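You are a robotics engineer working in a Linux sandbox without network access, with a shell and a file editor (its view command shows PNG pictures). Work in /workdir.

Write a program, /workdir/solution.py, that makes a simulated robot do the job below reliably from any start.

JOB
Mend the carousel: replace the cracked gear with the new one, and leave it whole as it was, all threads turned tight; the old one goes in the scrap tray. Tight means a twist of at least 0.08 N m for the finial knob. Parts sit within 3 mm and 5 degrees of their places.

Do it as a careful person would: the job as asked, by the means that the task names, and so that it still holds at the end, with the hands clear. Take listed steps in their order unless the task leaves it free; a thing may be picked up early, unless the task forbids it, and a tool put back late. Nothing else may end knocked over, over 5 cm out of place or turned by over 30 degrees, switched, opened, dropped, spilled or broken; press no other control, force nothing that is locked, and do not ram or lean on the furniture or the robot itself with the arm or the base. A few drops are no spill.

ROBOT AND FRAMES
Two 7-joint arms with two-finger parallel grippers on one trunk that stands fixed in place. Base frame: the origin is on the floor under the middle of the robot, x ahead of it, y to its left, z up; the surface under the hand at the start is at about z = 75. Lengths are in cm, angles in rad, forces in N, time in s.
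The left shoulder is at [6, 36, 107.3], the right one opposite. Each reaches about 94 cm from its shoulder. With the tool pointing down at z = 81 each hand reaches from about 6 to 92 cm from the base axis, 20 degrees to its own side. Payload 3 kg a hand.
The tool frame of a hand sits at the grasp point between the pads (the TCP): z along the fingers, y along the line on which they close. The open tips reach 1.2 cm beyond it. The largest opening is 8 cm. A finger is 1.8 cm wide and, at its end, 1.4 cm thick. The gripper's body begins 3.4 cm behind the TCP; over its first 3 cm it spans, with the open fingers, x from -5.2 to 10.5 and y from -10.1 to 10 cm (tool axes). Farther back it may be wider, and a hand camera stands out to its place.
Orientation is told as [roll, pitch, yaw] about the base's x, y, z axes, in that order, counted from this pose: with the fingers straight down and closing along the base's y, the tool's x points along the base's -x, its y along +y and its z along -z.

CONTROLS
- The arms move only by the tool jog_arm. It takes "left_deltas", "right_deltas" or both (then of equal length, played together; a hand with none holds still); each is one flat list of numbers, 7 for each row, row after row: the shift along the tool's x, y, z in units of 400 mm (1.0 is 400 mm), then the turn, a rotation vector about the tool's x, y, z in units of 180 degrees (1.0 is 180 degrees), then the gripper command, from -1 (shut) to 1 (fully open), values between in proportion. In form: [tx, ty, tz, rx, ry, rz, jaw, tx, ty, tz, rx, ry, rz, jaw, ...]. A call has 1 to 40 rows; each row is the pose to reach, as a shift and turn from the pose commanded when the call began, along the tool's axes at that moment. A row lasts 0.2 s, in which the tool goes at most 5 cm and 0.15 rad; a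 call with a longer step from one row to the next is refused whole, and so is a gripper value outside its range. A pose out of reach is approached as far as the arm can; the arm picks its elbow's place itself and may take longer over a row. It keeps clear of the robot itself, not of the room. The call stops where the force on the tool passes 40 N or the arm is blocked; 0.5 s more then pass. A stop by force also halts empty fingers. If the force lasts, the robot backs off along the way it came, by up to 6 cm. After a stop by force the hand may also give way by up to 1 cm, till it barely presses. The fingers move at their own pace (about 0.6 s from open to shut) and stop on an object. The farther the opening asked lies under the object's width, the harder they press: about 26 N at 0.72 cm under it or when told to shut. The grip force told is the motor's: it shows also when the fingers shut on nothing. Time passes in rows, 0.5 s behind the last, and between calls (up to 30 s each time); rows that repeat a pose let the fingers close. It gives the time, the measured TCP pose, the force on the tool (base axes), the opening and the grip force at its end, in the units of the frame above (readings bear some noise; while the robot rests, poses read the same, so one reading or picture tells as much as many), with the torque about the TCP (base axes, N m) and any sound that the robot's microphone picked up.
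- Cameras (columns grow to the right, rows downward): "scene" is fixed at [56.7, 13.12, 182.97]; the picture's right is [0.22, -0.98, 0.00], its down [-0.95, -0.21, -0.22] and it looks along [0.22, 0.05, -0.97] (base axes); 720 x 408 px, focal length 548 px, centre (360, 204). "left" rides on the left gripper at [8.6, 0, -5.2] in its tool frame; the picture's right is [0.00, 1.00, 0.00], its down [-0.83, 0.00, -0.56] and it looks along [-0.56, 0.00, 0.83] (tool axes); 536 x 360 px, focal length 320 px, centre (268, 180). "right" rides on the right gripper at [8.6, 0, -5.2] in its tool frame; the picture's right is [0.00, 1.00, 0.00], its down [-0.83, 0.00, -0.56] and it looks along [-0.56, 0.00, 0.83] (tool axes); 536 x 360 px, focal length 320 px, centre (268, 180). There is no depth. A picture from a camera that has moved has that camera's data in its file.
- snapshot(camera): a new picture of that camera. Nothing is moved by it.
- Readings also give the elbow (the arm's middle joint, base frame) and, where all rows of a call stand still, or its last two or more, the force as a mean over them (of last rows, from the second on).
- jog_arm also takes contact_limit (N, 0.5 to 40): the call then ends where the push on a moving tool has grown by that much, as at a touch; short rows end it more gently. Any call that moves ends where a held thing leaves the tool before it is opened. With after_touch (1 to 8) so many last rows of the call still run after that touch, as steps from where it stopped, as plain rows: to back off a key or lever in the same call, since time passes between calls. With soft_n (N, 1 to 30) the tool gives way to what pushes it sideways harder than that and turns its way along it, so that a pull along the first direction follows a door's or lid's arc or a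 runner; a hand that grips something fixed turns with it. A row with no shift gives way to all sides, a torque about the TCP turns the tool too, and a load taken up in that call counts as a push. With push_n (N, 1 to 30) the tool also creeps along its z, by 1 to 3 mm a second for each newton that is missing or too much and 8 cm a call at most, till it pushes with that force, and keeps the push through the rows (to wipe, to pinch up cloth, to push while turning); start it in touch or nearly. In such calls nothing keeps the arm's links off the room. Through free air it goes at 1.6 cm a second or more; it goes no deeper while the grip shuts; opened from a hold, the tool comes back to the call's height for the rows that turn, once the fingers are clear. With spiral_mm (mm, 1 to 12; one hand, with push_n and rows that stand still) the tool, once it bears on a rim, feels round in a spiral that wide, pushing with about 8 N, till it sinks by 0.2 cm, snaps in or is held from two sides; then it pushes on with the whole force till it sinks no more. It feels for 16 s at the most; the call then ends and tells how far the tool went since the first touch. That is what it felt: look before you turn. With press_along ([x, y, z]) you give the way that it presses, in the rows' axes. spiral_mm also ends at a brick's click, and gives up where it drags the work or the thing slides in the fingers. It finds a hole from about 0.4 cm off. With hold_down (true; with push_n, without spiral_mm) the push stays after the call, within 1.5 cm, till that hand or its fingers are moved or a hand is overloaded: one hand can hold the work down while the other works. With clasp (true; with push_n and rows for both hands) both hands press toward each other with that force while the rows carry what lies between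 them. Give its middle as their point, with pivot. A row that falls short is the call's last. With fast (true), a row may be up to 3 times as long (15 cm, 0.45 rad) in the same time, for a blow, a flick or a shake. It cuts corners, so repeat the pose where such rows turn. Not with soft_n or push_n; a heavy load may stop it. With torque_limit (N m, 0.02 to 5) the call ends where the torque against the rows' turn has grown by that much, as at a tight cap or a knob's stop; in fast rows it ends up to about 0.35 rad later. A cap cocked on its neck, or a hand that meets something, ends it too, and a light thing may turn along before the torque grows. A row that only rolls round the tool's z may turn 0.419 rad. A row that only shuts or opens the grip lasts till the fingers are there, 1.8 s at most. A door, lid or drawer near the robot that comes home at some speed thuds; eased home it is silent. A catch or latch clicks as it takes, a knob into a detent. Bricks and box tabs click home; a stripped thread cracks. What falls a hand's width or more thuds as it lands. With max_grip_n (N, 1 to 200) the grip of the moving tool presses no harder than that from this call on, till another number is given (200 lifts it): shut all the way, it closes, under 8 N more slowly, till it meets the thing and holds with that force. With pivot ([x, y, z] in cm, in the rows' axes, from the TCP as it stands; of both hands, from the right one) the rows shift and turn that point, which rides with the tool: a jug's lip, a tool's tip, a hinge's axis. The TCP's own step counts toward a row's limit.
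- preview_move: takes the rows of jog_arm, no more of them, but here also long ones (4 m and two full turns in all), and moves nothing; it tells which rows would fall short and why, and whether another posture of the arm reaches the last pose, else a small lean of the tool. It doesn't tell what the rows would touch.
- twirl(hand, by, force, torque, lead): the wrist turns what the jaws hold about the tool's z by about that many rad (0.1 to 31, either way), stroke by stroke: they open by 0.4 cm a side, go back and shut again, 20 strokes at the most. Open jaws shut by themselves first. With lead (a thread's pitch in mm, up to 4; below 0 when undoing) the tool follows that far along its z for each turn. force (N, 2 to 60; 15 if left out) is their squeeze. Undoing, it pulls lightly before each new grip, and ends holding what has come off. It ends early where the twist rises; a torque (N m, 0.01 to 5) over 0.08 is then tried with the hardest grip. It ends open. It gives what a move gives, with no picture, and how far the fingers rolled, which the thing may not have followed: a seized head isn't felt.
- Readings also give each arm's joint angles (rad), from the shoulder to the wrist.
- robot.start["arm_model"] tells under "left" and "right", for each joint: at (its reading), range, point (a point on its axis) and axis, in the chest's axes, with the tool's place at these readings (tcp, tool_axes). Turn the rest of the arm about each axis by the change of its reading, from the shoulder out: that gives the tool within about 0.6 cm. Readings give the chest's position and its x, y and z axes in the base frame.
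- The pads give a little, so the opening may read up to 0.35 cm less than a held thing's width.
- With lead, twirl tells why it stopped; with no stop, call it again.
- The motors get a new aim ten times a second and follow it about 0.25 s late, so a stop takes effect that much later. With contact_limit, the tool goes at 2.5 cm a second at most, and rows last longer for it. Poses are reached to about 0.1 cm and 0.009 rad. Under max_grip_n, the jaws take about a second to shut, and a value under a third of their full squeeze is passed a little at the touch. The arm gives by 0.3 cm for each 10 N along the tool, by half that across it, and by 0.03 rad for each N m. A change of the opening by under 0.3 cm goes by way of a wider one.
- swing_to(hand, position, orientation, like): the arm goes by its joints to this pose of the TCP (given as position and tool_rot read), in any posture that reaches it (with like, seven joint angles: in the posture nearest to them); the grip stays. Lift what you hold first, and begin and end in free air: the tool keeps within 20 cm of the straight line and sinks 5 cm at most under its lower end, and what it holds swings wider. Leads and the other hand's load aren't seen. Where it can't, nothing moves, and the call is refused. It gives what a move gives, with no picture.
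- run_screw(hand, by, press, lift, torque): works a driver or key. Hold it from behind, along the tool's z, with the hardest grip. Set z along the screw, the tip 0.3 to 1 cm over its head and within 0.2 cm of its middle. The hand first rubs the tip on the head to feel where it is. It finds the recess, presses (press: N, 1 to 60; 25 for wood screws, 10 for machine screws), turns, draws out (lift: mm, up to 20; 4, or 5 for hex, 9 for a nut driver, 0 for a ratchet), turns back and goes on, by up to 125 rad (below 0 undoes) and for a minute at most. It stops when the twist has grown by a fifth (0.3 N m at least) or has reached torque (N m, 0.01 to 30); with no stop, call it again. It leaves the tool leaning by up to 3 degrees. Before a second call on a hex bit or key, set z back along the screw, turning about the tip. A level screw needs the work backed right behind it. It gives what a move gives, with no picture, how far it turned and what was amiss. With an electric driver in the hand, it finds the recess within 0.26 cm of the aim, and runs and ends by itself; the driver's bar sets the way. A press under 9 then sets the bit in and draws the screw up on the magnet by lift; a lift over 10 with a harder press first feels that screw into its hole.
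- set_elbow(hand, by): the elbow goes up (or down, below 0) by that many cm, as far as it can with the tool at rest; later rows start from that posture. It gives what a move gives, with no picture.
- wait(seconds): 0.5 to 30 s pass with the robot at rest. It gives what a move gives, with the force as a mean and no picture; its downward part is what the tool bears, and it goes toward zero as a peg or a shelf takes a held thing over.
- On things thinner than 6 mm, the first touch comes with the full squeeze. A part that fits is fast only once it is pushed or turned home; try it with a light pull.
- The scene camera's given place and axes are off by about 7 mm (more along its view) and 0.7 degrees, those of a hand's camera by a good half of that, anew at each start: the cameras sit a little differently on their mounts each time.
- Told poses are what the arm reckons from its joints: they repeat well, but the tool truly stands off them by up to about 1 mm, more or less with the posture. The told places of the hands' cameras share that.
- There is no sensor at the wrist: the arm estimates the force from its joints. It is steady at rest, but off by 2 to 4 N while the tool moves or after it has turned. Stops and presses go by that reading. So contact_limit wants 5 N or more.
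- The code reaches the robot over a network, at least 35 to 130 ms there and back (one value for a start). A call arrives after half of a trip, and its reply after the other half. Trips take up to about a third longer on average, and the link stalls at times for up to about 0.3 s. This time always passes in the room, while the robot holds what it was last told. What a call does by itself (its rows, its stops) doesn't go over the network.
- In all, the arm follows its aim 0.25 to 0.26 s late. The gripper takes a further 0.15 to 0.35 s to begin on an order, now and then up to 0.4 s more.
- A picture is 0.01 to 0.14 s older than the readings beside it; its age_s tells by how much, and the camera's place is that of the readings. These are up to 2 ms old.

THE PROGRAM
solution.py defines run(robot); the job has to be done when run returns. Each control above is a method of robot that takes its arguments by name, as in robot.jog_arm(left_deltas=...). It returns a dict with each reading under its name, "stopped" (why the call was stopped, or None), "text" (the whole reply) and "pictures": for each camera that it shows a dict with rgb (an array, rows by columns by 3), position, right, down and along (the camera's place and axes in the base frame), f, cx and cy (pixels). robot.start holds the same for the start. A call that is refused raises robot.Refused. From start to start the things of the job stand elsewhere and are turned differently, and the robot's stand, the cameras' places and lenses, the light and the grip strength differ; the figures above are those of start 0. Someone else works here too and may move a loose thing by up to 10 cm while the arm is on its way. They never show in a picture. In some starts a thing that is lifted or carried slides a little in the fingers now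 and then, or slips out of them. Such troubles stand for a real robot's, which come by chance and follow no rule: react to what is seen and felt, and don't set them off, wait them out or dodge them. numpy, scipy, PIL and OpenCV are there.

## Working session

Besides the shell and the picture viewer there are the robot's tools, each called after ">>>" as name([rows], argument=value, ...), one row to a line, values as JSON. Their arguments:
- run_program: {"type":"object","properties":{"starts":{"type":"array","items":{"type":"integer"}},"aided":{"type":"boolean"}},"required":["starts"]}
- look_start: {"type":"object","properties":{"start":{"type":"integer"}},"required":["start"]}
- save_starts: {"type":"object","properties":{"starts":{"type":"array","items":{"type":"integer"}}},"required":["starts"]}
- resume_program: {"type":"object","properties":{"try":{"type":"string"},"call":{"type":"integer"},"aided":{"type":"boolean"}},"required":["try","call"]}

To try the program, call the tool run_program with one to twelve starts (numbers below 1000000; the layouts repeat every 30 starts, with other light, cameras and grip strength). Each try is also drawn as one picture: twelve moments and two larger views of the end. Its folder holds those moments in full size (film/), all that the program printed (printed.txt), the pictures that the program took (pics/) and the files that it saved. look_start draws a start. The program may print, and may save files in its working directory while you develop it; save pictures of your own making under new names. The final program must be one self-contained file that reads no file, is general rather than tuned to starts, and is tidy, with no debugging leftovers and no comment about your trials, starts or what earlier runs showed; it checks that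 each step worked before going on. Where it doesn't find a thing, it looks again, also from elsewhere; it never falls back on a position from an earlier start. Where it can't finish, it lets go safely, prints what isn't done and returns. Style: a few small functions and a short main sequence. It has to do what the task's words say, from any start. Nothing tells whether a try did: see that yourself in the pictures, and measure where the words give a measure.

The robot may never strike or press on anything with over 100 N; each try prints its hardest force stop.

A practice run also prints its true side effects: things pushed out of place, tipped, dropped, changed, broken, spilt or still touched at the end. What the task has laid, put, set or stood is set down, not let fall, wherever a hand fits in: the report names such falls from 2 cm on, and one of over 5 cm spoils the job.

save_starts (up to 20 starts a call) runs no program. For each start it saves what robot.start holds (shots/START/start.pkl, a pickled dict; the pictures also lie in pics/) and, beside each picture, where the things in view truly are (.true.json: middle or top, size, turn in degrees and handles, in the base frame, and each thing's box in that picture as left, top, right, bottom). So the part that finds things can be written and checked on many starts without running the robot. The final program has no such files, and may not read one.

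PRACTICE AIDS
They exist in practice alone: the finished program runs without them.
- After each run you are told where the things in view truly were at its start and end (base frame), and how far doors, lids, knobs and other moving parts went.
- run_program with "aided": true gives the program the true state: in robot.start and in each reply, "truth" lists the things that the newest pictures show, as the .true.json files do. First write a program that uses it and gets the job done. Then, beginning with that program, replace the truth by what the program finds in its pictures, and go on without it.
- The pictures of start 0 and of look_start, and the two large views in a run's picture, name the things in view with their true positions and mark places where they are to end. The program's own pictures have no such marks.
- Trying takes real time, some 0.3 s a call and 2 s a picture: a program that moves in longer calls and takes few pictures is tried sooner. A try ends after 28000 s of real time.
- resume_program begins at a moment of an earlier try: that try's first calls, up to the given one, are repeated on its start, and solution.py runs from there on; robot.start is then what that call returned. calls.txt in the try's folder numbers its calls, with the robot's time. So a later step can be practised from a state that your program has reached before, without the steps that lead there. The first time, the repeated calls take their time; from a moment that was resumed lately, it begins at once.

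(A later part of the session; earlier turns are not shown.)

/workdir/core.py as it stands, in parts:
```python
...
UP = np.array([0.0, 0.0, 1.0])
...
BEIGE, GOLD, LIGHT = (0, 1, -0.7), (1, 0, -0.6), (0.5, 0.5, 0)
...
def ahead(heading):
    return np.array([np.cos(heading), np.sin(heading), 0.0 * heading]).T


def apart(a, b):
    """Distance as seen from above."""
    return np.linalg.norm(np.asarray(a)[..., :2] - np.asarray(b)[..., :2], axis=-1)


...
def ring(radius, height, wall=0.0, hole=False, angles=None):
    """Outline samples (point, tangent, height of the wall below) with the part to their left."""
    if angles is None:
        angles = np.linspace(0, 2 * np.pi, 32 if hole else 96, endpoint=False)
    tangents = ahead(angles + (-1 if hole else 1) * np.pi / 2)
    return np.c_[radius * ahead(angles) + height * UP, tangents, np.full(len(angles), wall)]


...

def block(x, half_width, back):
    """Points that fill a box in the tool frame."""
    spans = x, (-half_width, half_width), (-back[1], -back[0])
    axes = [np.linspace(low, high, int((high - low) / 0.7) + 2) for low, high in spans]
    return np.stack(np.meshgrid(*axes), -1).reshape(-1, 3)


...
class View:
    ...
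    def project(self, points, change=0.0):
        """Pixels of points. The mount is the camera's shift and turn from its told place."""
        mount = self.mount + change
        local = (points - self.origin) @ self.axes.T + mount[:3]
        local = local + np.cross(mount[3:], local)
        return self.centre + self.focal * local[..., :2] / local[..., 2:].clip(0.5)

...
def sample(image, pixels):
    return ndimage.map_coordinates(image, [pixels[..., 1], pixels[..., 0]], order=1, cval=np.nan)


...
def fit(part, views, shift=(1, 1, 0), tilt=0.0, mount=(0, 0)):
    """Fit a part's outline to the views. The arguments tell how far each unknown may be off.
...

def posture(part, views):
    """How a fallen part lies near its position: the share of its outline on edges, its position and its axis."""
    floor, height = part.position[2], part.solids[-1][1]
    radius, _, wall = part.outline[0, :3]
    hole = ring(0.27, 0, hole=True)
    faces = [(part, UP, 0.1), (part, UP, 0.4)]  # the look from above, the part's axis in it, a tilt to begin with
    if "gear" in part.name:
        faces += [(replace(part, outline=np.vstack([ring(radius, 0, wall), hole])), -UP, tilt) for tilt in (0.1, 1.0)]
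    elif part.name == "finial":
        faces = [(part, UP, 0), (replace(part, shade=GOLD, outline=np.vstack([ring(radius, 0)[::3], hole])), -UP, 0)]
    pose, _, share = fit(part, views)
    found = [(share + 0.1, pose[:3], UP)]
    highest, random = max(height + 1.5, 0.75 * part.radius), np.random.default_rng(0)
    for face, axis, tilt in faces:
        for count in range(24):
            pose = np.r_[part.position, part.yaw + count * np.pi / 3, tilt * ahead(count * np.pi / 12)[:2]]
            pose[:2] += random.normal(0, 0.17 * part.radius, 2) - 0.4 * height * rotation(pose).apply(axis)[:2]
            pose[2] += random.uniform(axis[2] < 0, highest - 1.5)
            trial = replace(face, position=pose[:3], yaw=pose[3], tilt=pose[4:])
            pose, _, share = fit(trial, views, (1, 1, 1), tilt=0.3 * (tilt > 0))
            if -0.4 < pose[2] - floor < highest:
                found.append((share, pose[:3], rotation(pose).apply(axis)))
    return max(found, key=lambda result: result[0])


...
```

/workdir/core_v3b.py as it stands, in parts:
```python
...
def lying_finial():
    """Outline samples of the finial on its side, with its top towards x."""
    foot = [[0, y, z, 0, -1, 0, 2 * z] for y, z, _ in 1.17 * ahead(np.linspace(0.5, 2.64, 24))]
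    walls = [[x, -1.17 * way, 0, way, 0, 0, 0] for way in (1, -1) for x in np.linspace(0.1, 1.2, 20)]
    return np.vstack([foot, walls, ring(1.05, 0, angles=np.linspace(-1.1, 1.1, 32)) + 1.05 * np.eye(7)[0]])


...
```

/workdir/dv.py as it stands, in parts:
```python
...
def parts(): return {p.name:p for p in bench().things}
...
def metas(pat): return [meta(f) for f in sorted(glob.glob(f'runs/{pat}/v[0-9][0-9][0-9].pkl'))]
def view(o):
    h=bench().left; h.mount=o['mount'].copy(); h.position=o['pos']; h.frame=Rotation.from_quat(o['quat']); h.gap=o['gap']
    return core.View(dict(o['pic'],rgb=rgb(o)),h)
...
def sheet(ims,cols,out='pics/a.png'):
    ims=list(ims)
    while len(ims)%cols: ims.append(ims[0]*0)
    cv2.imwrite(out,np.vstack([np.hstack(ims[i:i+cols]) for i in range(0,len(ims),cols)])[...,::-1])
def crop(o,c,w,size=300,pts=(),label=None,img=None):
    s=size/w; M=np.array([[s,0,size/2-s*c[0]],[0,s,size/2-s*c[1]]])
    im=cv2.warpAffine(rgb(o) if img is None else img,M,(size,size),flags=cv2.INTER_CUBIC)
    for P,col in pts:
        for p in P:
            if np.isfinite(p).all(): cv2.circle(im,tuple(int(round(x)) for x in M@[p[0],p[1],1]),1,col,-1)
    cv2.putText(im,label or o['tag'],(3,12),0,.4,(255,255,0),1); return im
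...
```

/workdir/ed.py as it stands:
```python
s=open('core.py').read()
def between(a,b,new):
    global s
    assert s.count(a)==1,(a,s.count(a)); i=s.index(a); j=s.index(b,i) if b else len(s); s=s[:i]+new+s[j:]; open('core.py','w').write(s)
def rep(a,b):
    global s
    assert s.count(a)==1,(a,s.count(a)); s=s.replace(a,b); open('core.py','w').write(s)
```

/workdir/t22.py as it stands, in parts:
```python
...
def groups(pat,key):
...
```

```bash
cd /workdir && awk 'NR>=116 && NR<=275' runs/043_start73/printed.txt | grep -v "snap\|circle" | cut -c1-230 | sed 's/ q\[[^]]*\]//' | grep .
```

```text
#119 t215.9 l jaws<let_go<handle<take_apart p[79.56 18.22 95.58] F[ 1.4 -2.2  3. ] gap 3.81 g0.0  
#120 t218.1 l move<travel<view_from<look p[76.16 15.96 93.47] F[ 2.2 -1.2  3.2] gap 7.99 g0.1  
   sight finial [[76.5, 23.5]] max 1.06
#123 t221.1 l move<travel<view_from<look p[ 76.13  16.   108.  ] F[ 2.5 -1.2  5.2] gap 7.99 g0.0  
   sight finial [[76.5, 23.5]] max 0.99
#126 t224.1 l move<travel<view_from<look p[73.24 21.11 93.51] F[ 0.1 -2.9  4.5] gap 7.99 g0.0  
   sight finial [[76.5, 23.5]] max 1.04
POSTURE finial share 0.73 [76.57 23.48 75.48] tilt 0 way 0 true None
#142 t256.1 l move<travel<stand_up<recover p[76.52 23.39 93.53] F[ 1.1 -1.4  2.5] gap 3.88 g0.0  
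#143 t261.1 l move<close_on<stand_up<recover p[76.6  23.49 85.19] F[-0.5  1.7  1.5] gap 3.88 g0.1  
#144 t265.9 l move<close_on<stand_up<recover p[76.56 23.45 76.81] F[-0.7 -0.4 -1.6] gap 3.88 g0.0  
#145 t267.4 l jaws<close_on<stand_up<recover p[76.57 23.44 76.81] F[-1.4 -0.6 -1.2] gap 2.55 g43.5  
#146 t270.9 l move<level<carry<set_down p[76.61 23.47 95.46] F[-1.  -1.   0.4] gap 2.55 g44.2  
#147 t274.1 l move<travel<carry<set_down p[75.55 58.02 95.37] F[-1.9 -3.8  0.1] gap 2.55 g44.0  
#148 t279.0 l move<press<touch<_touch2 p[75.56 58.03 86.55] F[-0.5  1.3 -0.6] gap 2.55 g43.7  
#149 t283.8 l move<press<touch<_touch2 p[75.57 58.   77.28] F[0.2 2.6 1.1] gap 2.55 g44.0  
#150 t286.4 l move<press<touch<_touch2 p[75.6  57.97 76.81] F[-3.3 -1.7 -0.4] gap 2.55 g44.3 STOP stopped in row 10 (left hand): the force on the tool changed by as much as was asked 
#151 t288.1 l move<press<touch<_touch2 p[75.6  57.97 76.81] F[1.  0.7 1.1] gap 2.55 g43.5 STOP stopped in row 5 (left hand): the force on the tool changed by as much as was asked 
#152 t289.8 l move<press<touch<_touch2 p[75.57 57.92 76.81] F[ 0.7 -0.5 -0.2] gap 2.55 g44.6 STOP stopped in row 5 (left hand): the force on the tool changed by as much as was asked 
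   TOUCH set_down 0.46
#153 t291.0 l jaws<release<set_down<park p[75.57 57.92 76.8 ] F[ 0.9 -0.8  0.1] gap 3.74 g0.0  
#154 t293.4 l move<level<rise<view_from p[75.43 58.02 93.44] F[ 0.1 -0.3 -1.3] gap 3.74 g0.0  
#155 t295.3 l move<travel<view_from<look p[73.6  54.5  93.48] F[ 0.2 -0.8  0. ] gap 7.96 g0.1  
   sight finial [[75.5, 58.0], [78.5, 44.0], [97.0, 52.0], [90.0, 41.0]] max 0.89
POSTURE finial share 0.70 [75.23 58.   75.45] tilt 0 way 0 true None
#171 t324.3 l move<travel<stand_up<recover p[75.23 57.96 93.59] F[-0.1  0.2  0.3] gap 3.84 g0.1  
#172 t329.3 l move<close_on<stand_up<recover p[75.23 57.99 85.14] F[ 2.4  1.7 -0.2] gap 3.84 g0.0  
#173 t334.1 l move<close_on<stand_up<recover p[75.22 58.03 76.74] F[-1.1 -1.7 -0.5] gap 3.84 g0.0  
#174 t335.6 l jaws<close_on<stand_up<recover p[75.21 58.02 76.73] F[-0.5 -1.  -0.8] gap 2.52 g43.6  
#175 t339.1 l move<level<carry<set_down p[75.26 57.99 95.5 ] F[-0.4 -0.5 -2.4] gap 2.48 g44.6  
#176 t340.4 l move<travel<carry<set_down p[75.56 58.03 95.49] F[-1.4 -0.2 -1.9] gap 2.48 g43.9  
#177 t345.2 l move<press<touch<_touch2 p[75.52 58.04 86.62] F[-0.6 -0.6  1.6] gap 2.48 g44.2  
#178 t350.0 l move<press<touch<_touch2 p[75.5  58.08 77.37] F[-0.4  2.1 -1.8] gap 2.48 g43.9  
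#179 t352.9 l move<press<touch<_touch2 p[75.48 58.02 76.74] F[ 0.9 -1.  -0.6] gap 2.48 g44.4 STOP stopped in row 11 (left hand): the force on the tool changed by as much as was asked 
#180 t354.5 l move<press<touch<_touch2 p[75.49 58.02 76.74] F[ 0.3 -0.8  0.8] gap 2.48 g44.6 STOP stopped in row 5 (left hand): the force on the tool changed by as much as was asked 
#181 t356.2 l move<press<touch<_touch2 p[75.49 58.01 76.74] F[-0.9  1.2  0. ] gap 2.48 g43.3 STOP stopped in row 6 (left hand): the force on the tool changed by as much as was asked 
   TOUCH set_down 0.44
#182 t357.7 l jaws<release<set_down<park p[75.5  58.01 76.73] F[-1.   0.4  0. ] gap 3.71 g0.0  
#183 t359.9 l move<level<rise<view_from p[75.48 58.01 93.44] F[-1.7 -0.1 -2.2] gap 3.71 g0.1  
#184 t361.6 l move<travel<view_from<look p[73.67 54.42 93.5 ] F[-1.   0.2  0.3] gap 7.99 g0.0  
   sight finial [[75.0, 58.0], [79.0, 53.0], [78.5, 44.5], [89.5, 40.5]] max 1.01
POSTURE finial share 0.74 [75.07 58.04 75.82] tilt 180 way 0 true None
#200 t392.0 l move<travel<stand_up<recover p[75.09 58.1  93.55] F[-0.8 -0.7 -1.3] gap 3.74 g0.0  
#201 t397.0 l move<close_on<stand_up<recover p[75.07 58.07 85.21] F[ 0.7  1.8 -0.9] gap 3.74 g0.1  
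#202 t402.0 l move<close_on<stand_up<recover p[75.07 58.03 76.59] F[ 1.1 -1.   1.5] gap 3.74 g0.1  
#203 t403.5 l jaws<close_on<stand_up<recover p[75.08 58.02 76.59] F[-0.4 -1.1  0.8] gap 2.35 g44.0  
#204 t406.9 l move<level<pass_over<stand_up p[75.03 58.01 95.45] F[-0.1 -2.  -0.6] gap 2.35 g43.8  
#205 t411.2 l move<travel<pass_over<stand_up p[ 55.05  -0.11 122.01] F[ 0.9 -1.8 -0.9] gap 2.35 g43.6  
#206 t414.4 l move<travel<pass_over<stand_up p[ 55.08   0.01 122.08] F[ 0.1  2.3 -2.2] gap 2.35 g44.1  
#207 t417.7 l move<travel<pass_over<stand_up p[ 55.02  -0.01 121.97] F[-0.2  2.1 -1.8] gap 2.35 g43.7  
#208 t422.3 r unfold<pass_over<stand_up<recover p[ 69.95 -34.02 107.96] F[-2.5  1.8 -2.1] gap 7.99 g0.1  
#209 t424.5 r move<level<pass_over<stand_up p[ 70.02 -33.9  134.18] F[-0.8  2.1 -5.7] gap 3.77 g0.1  
#210 t428.1 r move<travel<pass_over<stand_up p[ 55.03  -0.06 134.12] F[-1.1  3.4 -4.5] gap 3.77 g0.1  
#211 t432.3 r move<close_on<pass_over<stand_up p[ 55.06  -0.02 129.01] F[-1.4 -1.5  1.4] gap 3.77 g0.0  
#212 t435.5 r move<close_on<pass_over<stand_up p[ 55.01   0.06 124.08] F[ 0.2 -0.3  0.1] gap 3.77 g0.0  
#213 t436.9 r jaws<close_on<pass_over<stand_up p[ 54.98   0.14 124.5 ] F[2.1 1.2 7.1] gap 0.0 g34.3  
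#214 t439.2 r move<level<pass_over<stand_up p[ 55.04   0.01 133.67] F[-0.5 -0.9 -0.9] gap 2.52 g0.0  
#215 t443.2 r move<travel<rest<pass_over p[ 52.12 -44.02 115.78] F[ 0.2  0.3 -0.4] gap 2.52 g0.0  
Trying again: the fingers are empty.
#216 t447.8 l move<level<carry<set_down p[55.02  0.06 96.45] F[-1.1  4.  -0.6] gap 2.35 g44.1 STOP stopped in row 19 (left hand): the arm was blocked ['the left wrist leant on something, up to
#217 t451.1 l move<travel<carry<set_down p[65.   27.82 95.97] F[ 0.8  1.4 -0.9] gap 2.35 g44.0  ['the left wrist leant on something, up to 11 N']
#218 t454.4 l move<travel<carry<set_down p[75.64 57.96 95.47] F[-0.4 -2.7 -1.5] gap 2.35 g44.3  
#219 t459.5 l move<press<touch<_touch2 p[75.66 57.98 86.08] F[-0.3  2.  -1.1] gap 2.35 g44.5  
#220 t464.3 l move<press<touch<_touch2 p[75.51 58.03 76.72] F[2.6 0.5 0.1] gap 2.35 g43.9  
#221 t466.3 l move<press<touch<_touch2 p[75.56 58.   76.59] F[-0.8 -1.1 -1.1] gap 2.35 g44.1 STOP stopped in row 7 (left hand): the force on the tool changed by as much as was asked 
#222 t467.9 l move<press<touch<_touch2 p[75.56 57.99 76.59] F[0.4 1.6 0.6] gap 2.35 g44.2 STOP stopped in row 5 (left hand): the force on the tool changed by as much as was asked 
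#223 t469.6 l move<press<touch<_touch2 p[75.55 57.98 76.59] F[-0.2 -0.6  0. ] gap 2.35 g44.4 STOP stopped in row 5 (left hand): the force on the tool changed by as much as was asked 
   TOUCH set_down 0.8
#224 t471.0 l jaws<release<set_down<park p[75.55 57.98 76.59] F[-0.5 -0.5 -0.8] gap 3.54 g0.1  
#225 t473.2 l move<level<rise<view_from p[75.48 57.95 93.43] F[-2.2 -0.1 -0.2] gap 3.54 g0.1  
#226 t475.1 l move<travel<view_from<look p[73.69 54.41 93.51] F[ 1.6 -1.4  0.8] gap 7.99 g0.1  
   sight finial [[77.0, 60.5], [80.0, 55.0], [78.5, 44.5], [89.5, 41.0]] max 1.06
POSTURE finial share 0.98 [76.76 60.17 77.17] tilt 180 way 0 true None
#242 t506.0 l move<travel<stand_up<recover p[76.73 60.23 93.52] F[ 0.2 -0.5  0.2] gap 3.77 g0.0  
#243 t511.8 l move<close_on<stand_up<recover p[76.77 60.19 85.16] F[0.7 2.1 1.6] gap 3.77 g0.0  
#244 t516.6 l move<close_on<stand_up<recover p[76.78 60.21 76.82] F[-2.1 -1.5 -2.5] gap 3.77 g0.1  
#245 t518.0 l jaws<close_on<stand_up<recover p[76.78 60.21 76.83] F[-1.6 -2.4 -2. ] gap 2.31 g44.1  
#246 t521.5 l move<level<pass_over<stand_up p[76.75 60.17 95.49] F[-1.1 -2.7 -2.6] gap 2.31 g43.9  
#247 t525.9 l move<travel<pass_over<stand_up p[ 55.01  -0.05 122.05] F[-1.2 -2.4 -2.5] gap 2.31 g44.0  
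#248 t529.1 l move<travel<pass_over<stand_up p[ 54.97  -0.02 122.01] F[-0.8  1.5 -3.1] gap 2.31 g44.2  
#249 t532.5 l move<travel<pass_over<stand_up p[ 55.02   0.07 122.03] F[-1.2  2.6 -3.6] gap 2.31 g43.4  
#250 t535.7 r unfold<pass_over<stand_up<recover p[ 70.02 -33.93 108.04] F[-1.7 -1.3 -0.8] gap 2.52 g0.1  
#251 t538.3 r move<level<pass_over<stand_up p[ 69.95 -34.02 132.97] F[-1.1 -1.5 -2. ] gap 3.81 g0.1  
#252 t541.1 r move<travel<pass_over<stand_up p[ 54.9   -0.05 133.  ] F[-0.5 -2.  -0.1] gap 3.81 g0.1  
#253 t544.4 r move<close_on<pass_over<stand_up p[ 54.95   0.04 128.21] F[0.3 1.1 1.3] gap 3.81 g0.0  
#254 t547.6 r move<close_on<pass_over<stand_up p[ 54.99   0.06 123.03] F[ 0.  -2.8 -2.3] gap 3.81 g0.2  
#255 t549.0 r jaws<close_on<pass_over<stand_up p[ 55.     0.08 123.04] F[-0.6 -2.  -2.8] gap 2.31 g44.1  
#256 t550.4 l jaws<pass_over<stand_up<recover p[ 55.02   0.03 122.01] F[-3.  2. -5.] gap 3.81 g0.1  
#257 t552.7 r move<level<pass_over<stand_up p[ 55.04   0.07 132.93] F[ 0.8 -0.5 -1.7] gap 2.31 g43.9  
#258 t555.9 r move<travel<rest<pass_over p[ 51.93 -43.94 115.93] F[-0.1 -0.1 -3.7] gap 2.31 g43.9  
#259 t559.3 l move<travel<pass_over<stand_up p[ 55.05  -0.04 122.04] F[-1.9  0.4 -3.2] gap 3.81 g0.0  
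#260 t562.5 l move<travel<pass_over<stand_up p[ 55.04  -0.02 122.06] F[-0.7 -1.2 -2.8] gap 3.81 g0.0  
#261 t565.7 l move<travel<rest<use p[ 52.04  43.97 116.  ] F[-1.6 -3.3 -2. ] gap 3.81 g0.0  
#262 t568.1 r unfold<use<pass_over<stand_up p[ 70.01 -33.98 107.93] F[-1.3  1.  -3.8] gap 2.28 g44.2  
#263 t573.4 r move<level<carry<set_down p[ 69.94 -33.99  95.62] F[-1.4 -0.3 -1.6] gap 2.28 g43.9  
#264 t577.0 r move<travel<carry<set_down p[72.63 -0.07 95.48] F[ 0.5 -2.7 -1.4] gap 2.28 g44.1  
#265 t581.8 r move<press<touch<_touch2 p[72.64 -0.   86.67] F[ 0.7  2.2 -1. ] gap 2.28 g44.3  
#266 t586.7 r move<press<touch<_touch2 p[72.57  0.06 77.37] F[ 0.4 -1.2  0.5] gap 2.28 g44.1  
#267 t588.4 r move<press<touch<_touch2 p[72.57  0.04 77.14] F[-0.3  0.2  0.8] gap 2.28 g44.5 STOP stopped in row 5 (right hand): the force on the tool changed by as much as was asked 
#268 t590.0 r move<press<touch<_touch2 p[72.56  0.04 77.14] F[-0.9 -0.1  0.8] gap 2.28 g44.4 STOP stopped in row 5 (right hand): the force on the tool changed by as much as was asked 
#269 t591.7 r move<press<touch<_touch2 p[72.56  0.04 77.13] F[-0.7 -1.1  0.8] gap 2.28 g43.7 STOP stopped in row 6 (right hand): the force on the tool changed by as much as was asked 
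   TOUCH set_down 0.76
#270 t593.2 r jaws<release<set_down<park p[72.57  0.05 77.13] F[-1.2  0.1  0.6] gap 3.47 g0.0  
#271 t595.5 r move<level<rise<travel p[72.51 -0.   93.55] F[-0.2 -0.3 -1.1] gap 3.47 g0.1  
#272 t599.3 r move<travel<rest<use p[ 52.   -43.95 115.94] F[-0.7  1.2 -1.7] gap 3.47 g0.1  
#273 t602.1 l unfold<use<stand_up<recover p[ 69.99  34.06 108.  ] F[-0.8 -1.1 -2.2] gap 3.81 g0.0  
#274 t605.2 l move<travel<view_from<look p[68.63 -1.18 93.41] F[-2.  -0.9 -2. ] gap 7.96 g0.1  
   sight finial [[72.5, 0.0], [83.0, 27.5]] max 1.08
```

```bash
cd /workdir && python - <<'E'
from dv import *
ms=[m for m in metas('043_start73') if 'circle' in m['who'] and m['n']>118]
P=[(76.57,23.48),(75.23,58),(75.07,58.04),(76.76,60.17),(72.61,0.04)]
ims=[]
for m in ms:
    v=view(m); p=min(P,key=lambda p:apart(p,m['pos'])); c=v.project(np.r_[p,76]); ims.append(crop(m,c,70,200))
sheet(ims,6)
E
```

```text
(no output)
```

View /workdir/pics/a.png

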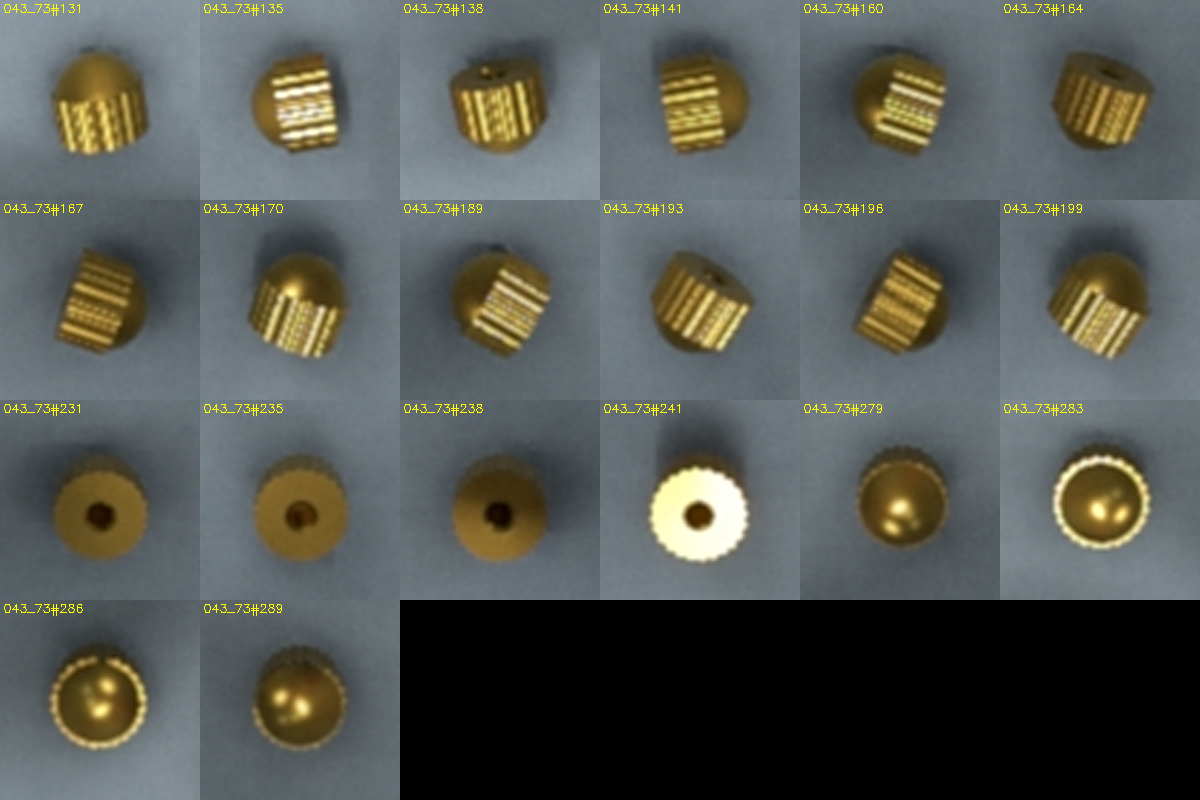

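```bash
cd /workdir && for d in runs/0{2,3,4}[0-9]_*; do if grep -q "fingers are empty" $d/printed.txt 2>/dev/null && ! grep -q "tumble\|rescue" $d/printed.txt; then echo "$d $(grep -B1 -m1 'fingers are empty' $d/printed.txt | head -1 | grep -o 't[0-9.]* [lr] [a-z_<]* p\[[^]]*\]') -> $(grep -A400 -m1 'fingers are empty' $d/printed.txt | grep -m1 -o 'sight [a-z ]*') $(grep -A400 -m1 'fingers are empty' $d/printed.txt | grep -E -m1 'POSTURE.*share (0.[6-9]|1)' | cut -c1-80) $(grep -E '^(Stopped|The car)' $d/printed.txt | cut -c1-50)"; fi; done; ls -d runs/0{2,3,4}[0-9]_* | while read d; do grep -l "take_apart" $d/printed.txt; done | wc -l
```

```text
runs/026_start2 t355.8 l move<level<carry<put_on p[80.92  4.2  85.05] ->   The carousel is mended.
runs/029_start2 t492.3 l move<travel<carry<put_on p[68.71  4.99 95.46] -> sight base   Stopped because row 1 steps farther than a row can
runs/033_start13  -> sight green gear   The carousel is mended.
runs/033_start15 t255.8 l move<level<carry<set_down p[77.73 28.64 95.49] -> sight platform   The carousel is mended.
runs/033_start2 t325.6 l move<travel<carry<set_down p[79.47 17.   95.49] -> sight green gear   Stopped because the finial could not be handled. N
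runs/034_start5 t304.8 l move<level<carry<_drop p[78.48 18.81 95.38] -> sight platform   
runs/035_start4 t1066.7 l jaws<close_on<stand_up<recover p[68.71  3.12 80.85] -> sight canopy  POSTURE canopy share 1.10 [65.88 11.01 75.02] tilt 0 way 0 true ([65.9, 11.0, 77 
runs/036_start10 t185.9 l move<travel<carry<set_down p[73.75 31.07 95.56] -> sight finial  POSTURE finial share 0.82 [73.03 45.8  75.15] tilt 0 way 0 true ([73.0, 45.9, 76 
runs/036_start12 t219.4 l move<level<pass_over<stand_up p[65.5  50.52 87.28] -> sight canopy  POSTURE canopy share 0.98 [77.55  1.33 77.01] tilt 19 way 92 true ([77.4, 2.1, 7 
runs/036_start16 t227.4 l jaws<close_on<stand_up<tip p[65.4  50.02 76.75] -> sight canopy  POSTURE platform share 0.64 [76.64 30.23 78.01] tilt 13 way 118 true ([76.4, 30. 
runs/037_start0 t767.9 l jaws<close_on<stand_up<recover p[83.66 40.49 82.34] -> sight green gear  POSTURE green gear share 0.87 [85.07 40.83 76.15] tilt 23 way 152 true ([84.5, 4 
runs/037_start12 t520.3 l move<level<carry<set_down p[79.68  3.18 89.37] -> sight canopy  POSTURE canopy share 0.98 [79.55  1.82 76.81] tilt 17 way 76 true ([79.6, 2.5, 7 
runs/037_start16 t662.6 l move<level<carry<set_down p[75.61 26.78 95.47] -> sight platform  POSTURE platform share 0.93 [75.67 26.95 79.75] tilt 0 way 100 true ([75.7, 26.9 
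runs/037_start18 t365.1 l jaws<close_on<stand_up<recover p[68.52  1.56 76.7 ] -> sight finial  POSTURE finial share 0.80 [73.75  1.99 75.02] tilt 0 way 0 true ([73.8, 1.9, 76. 
runs/037_start20 t340.3 l jaws<close_on<stand_up<recover p[65.98  2.61 76.66] -> sight finial  POSTURE finial share 0.82 [74.24  6.18 74.97] tilt 0 way 0 true ([74.3, 6.2, 76. 
runs/037_start4 t240.0 l jaws<close_on<stand_up<tip p[65.48 49.89 76.68] -> sight canopy  POSTURE canopy share 0.99 [68.98  1.75 76.77] tilt 17 way 109 true ([68.8, 2.4,  
runs/039_start41 t640.4 l move<level<carry<screw p[65.39 50.2  87.85] -> sight finial  POSTURE finial share 0.80 [66.14 49.54 74.95] tilt 0 way 0 true None The carousel is mended.
runs/039_start43 t273.2 l move<level<carry<set_down p[80.35 10.3  95.46] -> sight platform  POSTURE platform share 1.03 [80.59 10.34 79.69] tilt 0 way 0 true None The carousel is mended.
runs/043_start72 t183.7 l move<level<carry<set_down p[80.71 28.76 95.47] -> sight finial  POSTURE finial share 0.74 [69.71 15.94 76.74] tilt 180 way 0 true None Stopped because the finial could not be handled. N
runs/043_start73 t214.4 l move<travel<carry<set_down p[79.53 18.4  95.59] -> sight finial  POSTURE finial share 0.73 [76.57 23.48 75.48] tilt 0 way 0 true None The carousel is mended.
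43
```

```bash
cd /workdir && cat t22.py s22.sh t26.py; cat dev_exp.py
```

```text
from dv import *
import time
def groups(pat,key):
    for d in sorted(glob.glob('runs/'+pat)):
        ms=[o for o in metas(d[5:]) if re.search(key,o['who'])]; gs=[]
        for o in ms:
            if gs and o['n']-gs[-1][-1]['n']<6 and len(gs[-1])<4: gs[-1].append(o)
            else: gs.append([o])
        for g in gs:
            o=g[0]; t=next((m['truth'][NAMES[o['part']]] for m in g if NAMES[o['part']] in m['truth']),None)
            if t and t['centre'][2]>70: yield g,o['part'],t
if __name__=='__main__':
  rng=np.random.default_rng(0)
  for ms,name,t in groups(sys.argv[1],'circle<(_drop|examine)'):
    if len(sys.argv)>2 and not re.search(sys.argv[2],name): continue
    vs=[view(o) for o in ms]; p=parts()[name]; c=np.array(t['centre'])+np.r_[rng.normal(0,.15*p.radius,2),0]; t0=time.time()
    p.position=np.r_[c[:2],ms[0]['table']]; p.yaw=stripe_yaw(p,vs[0])
    sh,pos,ax=posture(p,vs); tilt=np.degrees(np.arccos(np.clip(ax[2],-1,1))); e=pos+ax*t['size'][2]/2-t['centre']
    print(ms[0]['tag'][4:],name[:7],'t%d'%t['tilt'],'%.2f t%.0f e%.1f'%(sh,tilt,np.linalg.norm(e)),'STAND' if pos[2]==p.position[2] else '','BAD' if abs(tilt-t['tilt'])>10 or np.linalg.norm(e)>.45 else '','%.0fs'%(time.time()-t0),flush=True)
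grep -v BAD o22.txt | awk '{k=$2; for(i=3;i<=NF;i++) if($i ~ /^[01]\.[0-9][0-9]$/){s=$i; k=k" "$(i-1)" "($0~/STAND/); break}; if(!(k in m)||s<m[k]) m[k]=s; n[k]++} END{for(k in m) print k,n[k],m[k]}' | sort; grep BAD o22.txt
from t22 import *
import builtins
res={}
def pick(*a,**k):
    if 'key' in k:
        f=a[0]; res['r']=(f[0][0],builtins.max([r[0] for r in f[1:] if r[2][2]>0]+[0]),builtins.max([r[0] for r in f[1:] if r[2][2]<0]+[0]))
    return builtins.max(*a,**k)
core.max=pick
rng=np.random.default_rng(0); out={0:[],180:[]}
for ms,name,t in groups(sys.argv[1],'circle<(_drop|examine)'):
    if name!='finial' or apart(t['centre'],ms[0]['pos'])>6: continue
    vs=[view(o) for o in ms]; p=parts()[name]; c=np.array(t['centre'])+np.r_[rng.normal(0,.25,2),0]
    p.position=np.r_[c[:2],ms[0]['table']]; posture(p,vs); out[t['tilt']].append(res['r']+(len(vs),))
for k,v in out.items():
    v=np.array(v); print(k,len(v),'min',v.min(0),'max',v.max(0),'margin',np.sort(v[:,2]-v[:,:2].max(1))[[0,1,2,-3,-2,-1]])
# ---- experiment: tumble parts, then let the program recover
BACKWARD=np.radians(-25)
def _lost(b,part):
    h=b.hand; h.jaws(h.gap+1.5); h.level(99); p=h.position; h.move(h.aim[0],(FLAT,h.wanted[1])); b.lose(part,p)
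def _fix(b,part):
    for _ in range(4):
        try:
            b.let_go(); b.match_camera()
            if not part.fallen: print('EXP fixed',part.name,_true(part)); return
            b.recover(part)
        except Mishap as e: print('EXP mishap',e)
        except Trouble as e: print('EXP trouble',e); return
    print('EXP gave up',part.name)
def _flip(b,part,rng):
    h=b.hand; b.locate(part)
    if not b.attitude(h,BACKWARD,part,part.position): print('EXP no flip',part.name); return
    b.grasp(part,BACKWARD,part); e=b.to_edge; b.to_edge=e-3
    try: place=b.free_place(replace(part,solids=[(3.5,1)]),[(h,0.0)])
    except Trouble: place=part.position
    b.to_edge=e; h.level(CARRY_Z); hd=h.heading(place)+np.radians(rng.uniform(60,100))
    h.move(np.r_[place[:2],CARRY_Z+3],(np.radians(88),hd)); h.level(rng.uniform(94,97),contact_limit=8)
    _lost(b,part); _fix(b,part)
def _onto(b,part,o,d,z,rng):
    h=b.hand; a=np.arctan2(*(np.r_[76,25]-o.position[:2])[::-1])+rng.uniform(-.7,.7) if o is not b.base else rng.uniform(1,2.2)
    place=o.position+d*ahead(a); b.carry(b.free_place(part,[(h,b.taken[0])]))
    h.move(np.r_[place[:2],CARRY_Z],(b.taken[0],h.heading(place)+.8)); h.level(b.table+z+part.hold,contact_limit=8)
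    _lost(b,part); _fix(b,part)
def _run(robot):
    b=Bench(robot); rng=np.random.default_rng(int(abs(robot.start['left_position'][0])*100)+1); b.survey()
    short=2-b.left.slack(b.finial.position,(0,0))
    if short>0: b.move_carousel(b.base.position-short*ahead(b.left.heading(b.base.position)))
    def go(f,*a):
        try: f(*a)
        except (Trouble,robot.Refused) as e: print('EXP trouble',e); b.hand.jaws(6); b.load=None
        b.use(b.left)
    f=b.finial; b.handle(f,b.park)
    def tip():
        b.locate(f); f.axis=-UP; f.position=f.position+2.1*UP; f.fallen=True; b.stand_up(f)
        _fix(b,f)
    go(tip)
    k=rng.integers(3); print('EXP kind',k)
    go(b.handle,b.canopy,(lambda:_onto(b,b.canopy,b.tray,7,5,rng)) if k==0 else b.park)
    go(b.handle,b.platform,(lambda:_onto(b,b.platform,b.base,8.5,5,rng)) if k==1 else b.park)
    go(b.handle,b.lid,(lambda:_onto(b,b.lid,b.base,8,8,rng)) if k==2 else b.park)
    go(b.handle,b.drive,(lambda:_onto(b,b.drive,b.lid,3.7,8,rng)) if k==0 else b.park)
    go(_flip,b,b.drive if k==1 else b.new_gear,rng)
```

```bash
cd /workdir && grep -h "jaws<close_on<stand_up" runs/03[67]_*/printed.txt | grep -o "gap [0-9.]*" | sort | uniq -c | tr '\n' ' '; cp core.py core_v5.py; python - <<'E'
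from ed import *
rep('''def block(x, half_width, back):''','''def lying_finial(radius):
    """Outline samples of the finial on its side, with its dome towards x."""
    side = np.array([[x, radius, 0, -1, 0, 0, 0] for x in np.linspace(1.2, 0.1, 7)])
    underside = [[0, y, z, 0, -1, 0, 2 * z] for y, z, _ in radius * ahead(np.linspace(0.4, np.pi - 0.4, 12))]
    dome = ring(1.05, 0, angles=np.linspace(-1.1, 1.1, 12)) + [1.05, 0, 0, 0, 0, 0, 0]
    return np.vstack([dome, side, underside, side[::-1] * [1, -1, 1, -1, 1, 1, 1]])


def block(x, half_width, back):''')
rep('''        faces = [(part, UP, 0), (replace(part, shade=GOLD, outline=np.vstack([ring(radius, 0)[::3], hole])), -UP, 0)]
''','''        faces = [(part, UP, 0), (replace(part, shade=GOLD, outline=np.vstack([ring(radius, 0)[::3], hole])), -UP, 0),
                 (replace(part, outline=lying_finial(radius)), ahead(0), 0)]
''')
rep('''part.yaw + count * np.pi / 3, tilt''','''part.yaw + count * np.pi / (3 if tilt else 12), tilt''')
E
cat > t29.py <<'E'
from t22 import *
import builtins
res={}
def pick(*a,**k):
    if 'key' in k:
        f=a[0]; res['r']=(f[0][0],)+tuple(builtins.max([r[0] for r in f[1:] if abs(r[2][2]-z)<.1]+[0]) for z in (1,-1,0))
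    return builtins.max(*a,**k)
core.max=pick
rng=np.random.default_rng(0)
if len(sys.argv)<2:
  ms=[m for m in metas('043_start73') if 'circle' in m['who'] and m['n']>118]
  for i in range(0,20,4):
    vs=[view(o) for o in ms[i:i+4]]
    for sub in vs,vs[:2],vs[::2],vs[1:2]:
        p=parts()['finial']; p.position=np.r_[ms[i]['pos'][:2],ms[i]['table']]; sh,pos,ax=posture(p,sub); print(len(sub),np.array(res['r']),pos,ax)
else:
  out={}
  for ms,name,t in groups(sys.argv[1],'circle<(_drop|examine)'):
    if name!='finial' or apart(t['centre'],ms[0]['pos'])>6: continue
    vs=[view(o) for o in ms]; p=parts()[name]; c=np.array(t['centre'])+np.r_[rng.normal(0,.25,2),0]
    p.position=np.r_[c[:2],ms[0]['table']]; posture(p,vs); out.setdefault(t['tilt'],[]).append(res['r']+(len(vs),))
  for k,v in out.items():
    v=np.array(v); print(k,len(v),'min',v.min(0),'max',v.max(0),'side margin',np.sort(v[:,3]-v[:,:3].max(1))[[0,-3,-2,-1]])
E
export OMP_NUM_THREADS=1; python t29.py & python t29.py '03[4567]_*' > o1.txt; wait; cat o1.txt
```

```text
      8 gap 0.0       1 gap 1.25       1 gap 1.68       1 gap 1.69       2 gap 1.71       1 gap 1.72       1 gap 1.73       1 gap 1.74       1 gap 1.75       1 gap 2.28       2 gap 2.29      13 gap 2.3       2 gap 2.31      12 gap 2.32       2 gap 2.33       6 gap 2.34       3 gap 2.35       6 gap 2.36       4 gap 2.38       1 gap 2.41       2 gap 2.42       1 gap 2.43       2 gap 2.45       1 gap 2.65       1 gap 2.69       2 gap 2.7       3 gap 2.73       1 gap 3.0       1 gap 3.02       1 gap 3.8       1 gap 3.82       2 gap 3.84 4 [0.71 0.74 0.69 0.9 ] [75.78 23.52 76.23] [ 1.   -0.02  0.  ]
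2 [0.79 0.8  0.67 0.97] [75.79 23.41 76.28] [1.   0.03 0.  ]
2 [0.91 0.81 0.76 0.83] [76.37 23.56 75.02] [0. 0. 1.]
1 [0.68 0.45 0.72 0.82] [75.81 23.61 76.  ] [ 1.   -0.01  0.  ]
4 [0.63 0.69 0.71 0.79] [75.26 57.15 76.14] [0.05 1.   0.  ]
2 [0.74 0.66 0.76 0.92] [75.27 57.14 76.14] [0.04 1.   0.  ]
2 [0.82 0.59 0.7  0.82] [75.08 58.07 75.02] [0. 0. 1.]
1 [0.89 0.73 0.69 0.95] [74.42 58.48 75.22] [ 0.91 -0.41  0.  ]
4 [0.68 0.7  0.74 0.74] [74.41 58.54 75.94] [ 0.83 -0.56  0.  ]
2 [0.72 0.4  0.74 0.83] [74.4  58.52 75.92] [ 0.83 -0.55  0.  ]
2 [0.76 0.64 0.73 0.67] [74.83 58.09 75.02] [0. 0. 1.]
1 [1.   0.64 0.77 0.92] [75.09 58.26 75.02] [0. 0. 1.]
4 [0.55 0.84 0.98 0.84] [76.76 60.17 77.16] [ 0.  0. -1.]
2 [0.58 0.84 1.   0.91] [76.75 60.18 77.15] [ 0.  0. -1.]
2 [0.74 0.91 0.97 0.91] [76.76 60.18 77.16] [ 0.  0. -1.]
1 [0.81 0.   1.   0.95] [76.76 60.15 77.23] [ 0.  0. -1.]
4 [0.87 0.81 0.61 0.91] [71.75 -0.17 76.36] [0.98 0.2  0.  ]
2 [0.84 0.76 0.48 0.93] [71.77 -0.27 76.35] [0.94 0.34 0.  ]
2 [0.82 0.77 0.61 0.96] [73.18 -0.45 76.22] [-0.8  0.6  0. ]
1 [0.86 0.   0.59 0.97] [73.15  0.81 75.77] [-0.62 -0.78  0.  ]
0 35 min [0.36 0.65 0.54 0.87 4.  ] max [0.95 0.84 0.74 0.95 4.  ] side margin [-0.03  0.15  0.15  0.17]
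180 101 min [0.42 0.7  0.96 0.79 4.  ] max [0.6  0.86 1.   0.88 4.  ] side margin [-0.2  -0.12 -0.12 -0.11]
```

```bash
cd /workdir && cp core_v5.py core.py && python - <<'E'
from ed import *
rep('''def posture(part, views):''','''def knurl(position, views):
    """How plainly the finial shows its grooves on top, from 0 to 1, and their direction towards its dome."""
    patch = np.stack(np.mgrid[-1:1:41j, -1:1:41j, 2:3], -1)[:, :, 0]
    tones = np.log([sample(view.brightness, view.project(position + patch)) + 0.02 for view in views])
    slopes = np.nan_to_num(np.gradient(tones, axis=1) + 1j * np.gradient(tones, axis=2)) * (apart(patch, UP) < 0.8)
    grain = (slopes ** 2).sum(0)
    axis = ahead(np.angle(-grain.sum()) / 2)
    side = np.sign(((grain / grain.sum()).real * (patch @ axis)).sum())
    return abs(grain.sum()) / (abs(slopes) ** 2).sum(), -side * axis


def posture(part, views):''')
E
cat > t29.py <<'E'
from t22 import *
rng=np.random.default_rng(0)
def mid(p,vs):
    ball=replace(p,shade=GOLD,outline=ring(1.17,1.2)); return fit(ball,vs)[0][:3]
if len(sys.argv)<2:
  ms=[m for m in metas('043_start73') if 'circle' in m['who'] and m['n']>118]
  for i in range(0,20,4):
    vs=[view(o) for o in ms[i:i+4]]
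    for sub in vs,vs[:2],vs[::2],vs[1:2]:
        p=parts()['finial']; p.position=np.r_[ms[i]['pos'][:2],ms[i]['table']]; a=fit(p,sub)[0][:3]; b=mid(p,sub); print(len(sub),a,'%.2f %s'%knurl(a,sub),b,'%.2f %s'%knurl(b,sub))
else:
  out={}
  for ms,name,t in groups(sys.argv[1],'circle<(_drop|examine)'):
    if name!='finial' or apart(t['centre'],ms[0]['pos'])>6: continue
    vs=[view(o) for o in ms]; p=parts()[name]; c=np.array(t['centre'])+np.r_[rng.normal(0,.25,2),0]
    p.position=np.r_[c[:2],ms[0]['table']]; out.setdefault(t['tilt'],[]).append([knurl(f,sub)[0] for sub in (vs,vs[:2],vs[:1]) for f in (fit(p,sub)[0][:3],mid(p,sub))])
  for k,v in out.items():
    v=np.array(v); print(k,len(v),'med',np.median(v,0),'max',v.max(0))
E
export OMP_NUM_THREADS=1; python t29.py & python t29.py '03[4567]_*' > o1.txt; wait; cat o1.txt
```

```text
4 [76.38 23.56 75.02] 0.58 [-1.    0.02  0.  ] [76.58 23.62 75.02] 0.67 [ 1.   -0.03 -0.  ]
2 [76.36 23.54 75.02] 0.51 [-1.    0.06  0.  ] [76.69 23.5  75.02] 0.65 [ 1.   -0.06 -0.  ]
2 [76.37 23.56 75.02] 0.59 [-1.    0.03  0.  ] [76.42 23.68 75.02] 0.62 [-1.    0.01  0.  ]
1 [76.68 23.55 75.02] 0.67 [ 1.   -0.06 -0.  ] [76.88 23.24 75.02] 0.62 [1. 0. 0.]
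4 [75.33 57.77 75.02] 0.64 [-0.04 -1.   -0.  ] [75.29 58.11 75.02] 0.52 [0.03 1.   0.  ]
2 [75.26 58.11 75.02] 0.52 [0.05 1.   0.  ] [75.31 58.09 75.02] 0.54 [0.03 1.   0.  ]
2 [75.08 58.07 75.02] 0.58 [0.05 1.   0.  ] [75.32 58.11 75.02] 0.55 [0.03 1.   0.  ]
1 [75.28 58.06 75.02] 0.51 [0.02 1.   0.  ] [75.28 57.77 75.02] 0.58 [-0.08 -1.   -0.  ]
4 [74.95 57.99 75.02] 0.53 [0.27 0.96 0.  ] [75.13 58.2  75.02] 0.42 [0.26 0.97 0.  ]
2 [75.05 58.15 75.02] 0.50 [0.28 0.96 0.  ] [75.13 58.18 75.02] 0.48 [0.26 0.96 0.  ]
2 [74.83 58.09 75.02] 0.48 [0.29 0.96 0.  ] [75.18 58.18 75.02] 0.41 [0.25 0.97 0.  ]
1 [75.09 58.26 75.02] 0.38 [0.28 0.96 0.  ] [75.02 57.93 75.02] 0.56 [-0.32 -0.95 -0.  ]
4 [77.03 60.24 75.02] 0.04 [0.2  0.98 0.  ] [76.67 60.1  75.02] 0.04 [-0.17 -0.99 -0.  ]
2 [76.61 60.54 75.02] 0.05 [0.08 1.   0.  ] [76.61 60.46 75.02] 0.04 [-0.16 -0.99 -0.  ]
2 [77.03 60.23 75.02] 0.09 [0.34 0.94 0.  ] [76.44 60.05 75.02] 0.08 [-0.46 -0.89 -0.  ]
1 [76.62 60.54 75.02] 0.08 [-0.19  0.98  0.  ] [76.64 60.47 75.02] 0.07 [ 0.19 -0.98 -0.  ]
4 [72.61  0.04 75.02] 0.09 [ 0.92 -0.39 -0.  ] [72.56 -0.03 75.02] 0.07 [ 1.   -0.02 -0.  ]
2 [72.6   0.09 75.02] 0.21 [-0.97  0.24  0.  ] [72.57  0.   75.02] 0.17 [-0.97  0.25  0.  ]
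2 [72.59 -0.03 75.02] 0.14 [0.8 0.6 0. ] [72.53 -0.02 75.02] 0.13 [-0.88 -0.48 -0.  ]
1 [72.62  0.11 75.02] 0.29 [ 0.92 -0.38 -0.  ] [72.59 -0.01 75.02] 0.25 [-0.89  0.46  0.  ]
0 35 med [0.14 0.13 0.13 0.12 0.11 0.1 ] max [0.44 0.48 0.46 0.41 0.48 0.46]
180 101 med [0.03 0.02 0.05 0.04 0.09 0.09] max [0.12 0.08 0.15 0.14 0.51 0.29]
```

```bash
cd /workdir && cat > t30.py <<'E'
from t22 import *
rng=np.random.default_rng(0); ims=[]
for ms,name,t in groups('03[4567]_*','circle<(_drop|examine)'):
    if name!='finial' or t['tilt']!=0 or apart(t['centre'],ms[0]['pos'])>6: continue
    vs=[view(o) for o in ms]; p=parts()[name]; c=np.array(t['centre'])
    p.position=np.r_[c[:2],ms[0]['table']]; k=knurl(fit(p,vs)[0][:3],vs)[0]
    if k>.22:
        print(ms[0]['tag'],c,round(k,2)); ims+=[crop(o,v.project(c),60,150) for o,v in zip(ms,vs)]
sheet(ims,8)
E
python t30.py
```

```text
Traceback (most recent call last):
  File "/workdir/t30.py", line 9, in <module>
    sheet(ims,8)
    ~~~~~^^^^^^^
  File "/workdir/dv.py", line 26, in sheet
    cv2.imwrite(out,np.vstack([np.hstack(ims[i:i+cols]) for i in range(0,len(ims),cols)])[...,::-1])
                    ~~~~~~~~~^^^^^^^^^^^^^^^^^^^^^^^^^^^^^^^^^^^^^^^^^^^^^^^^^^^^^^^^^^^^
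ValueError: need at least one array to concatenate
```

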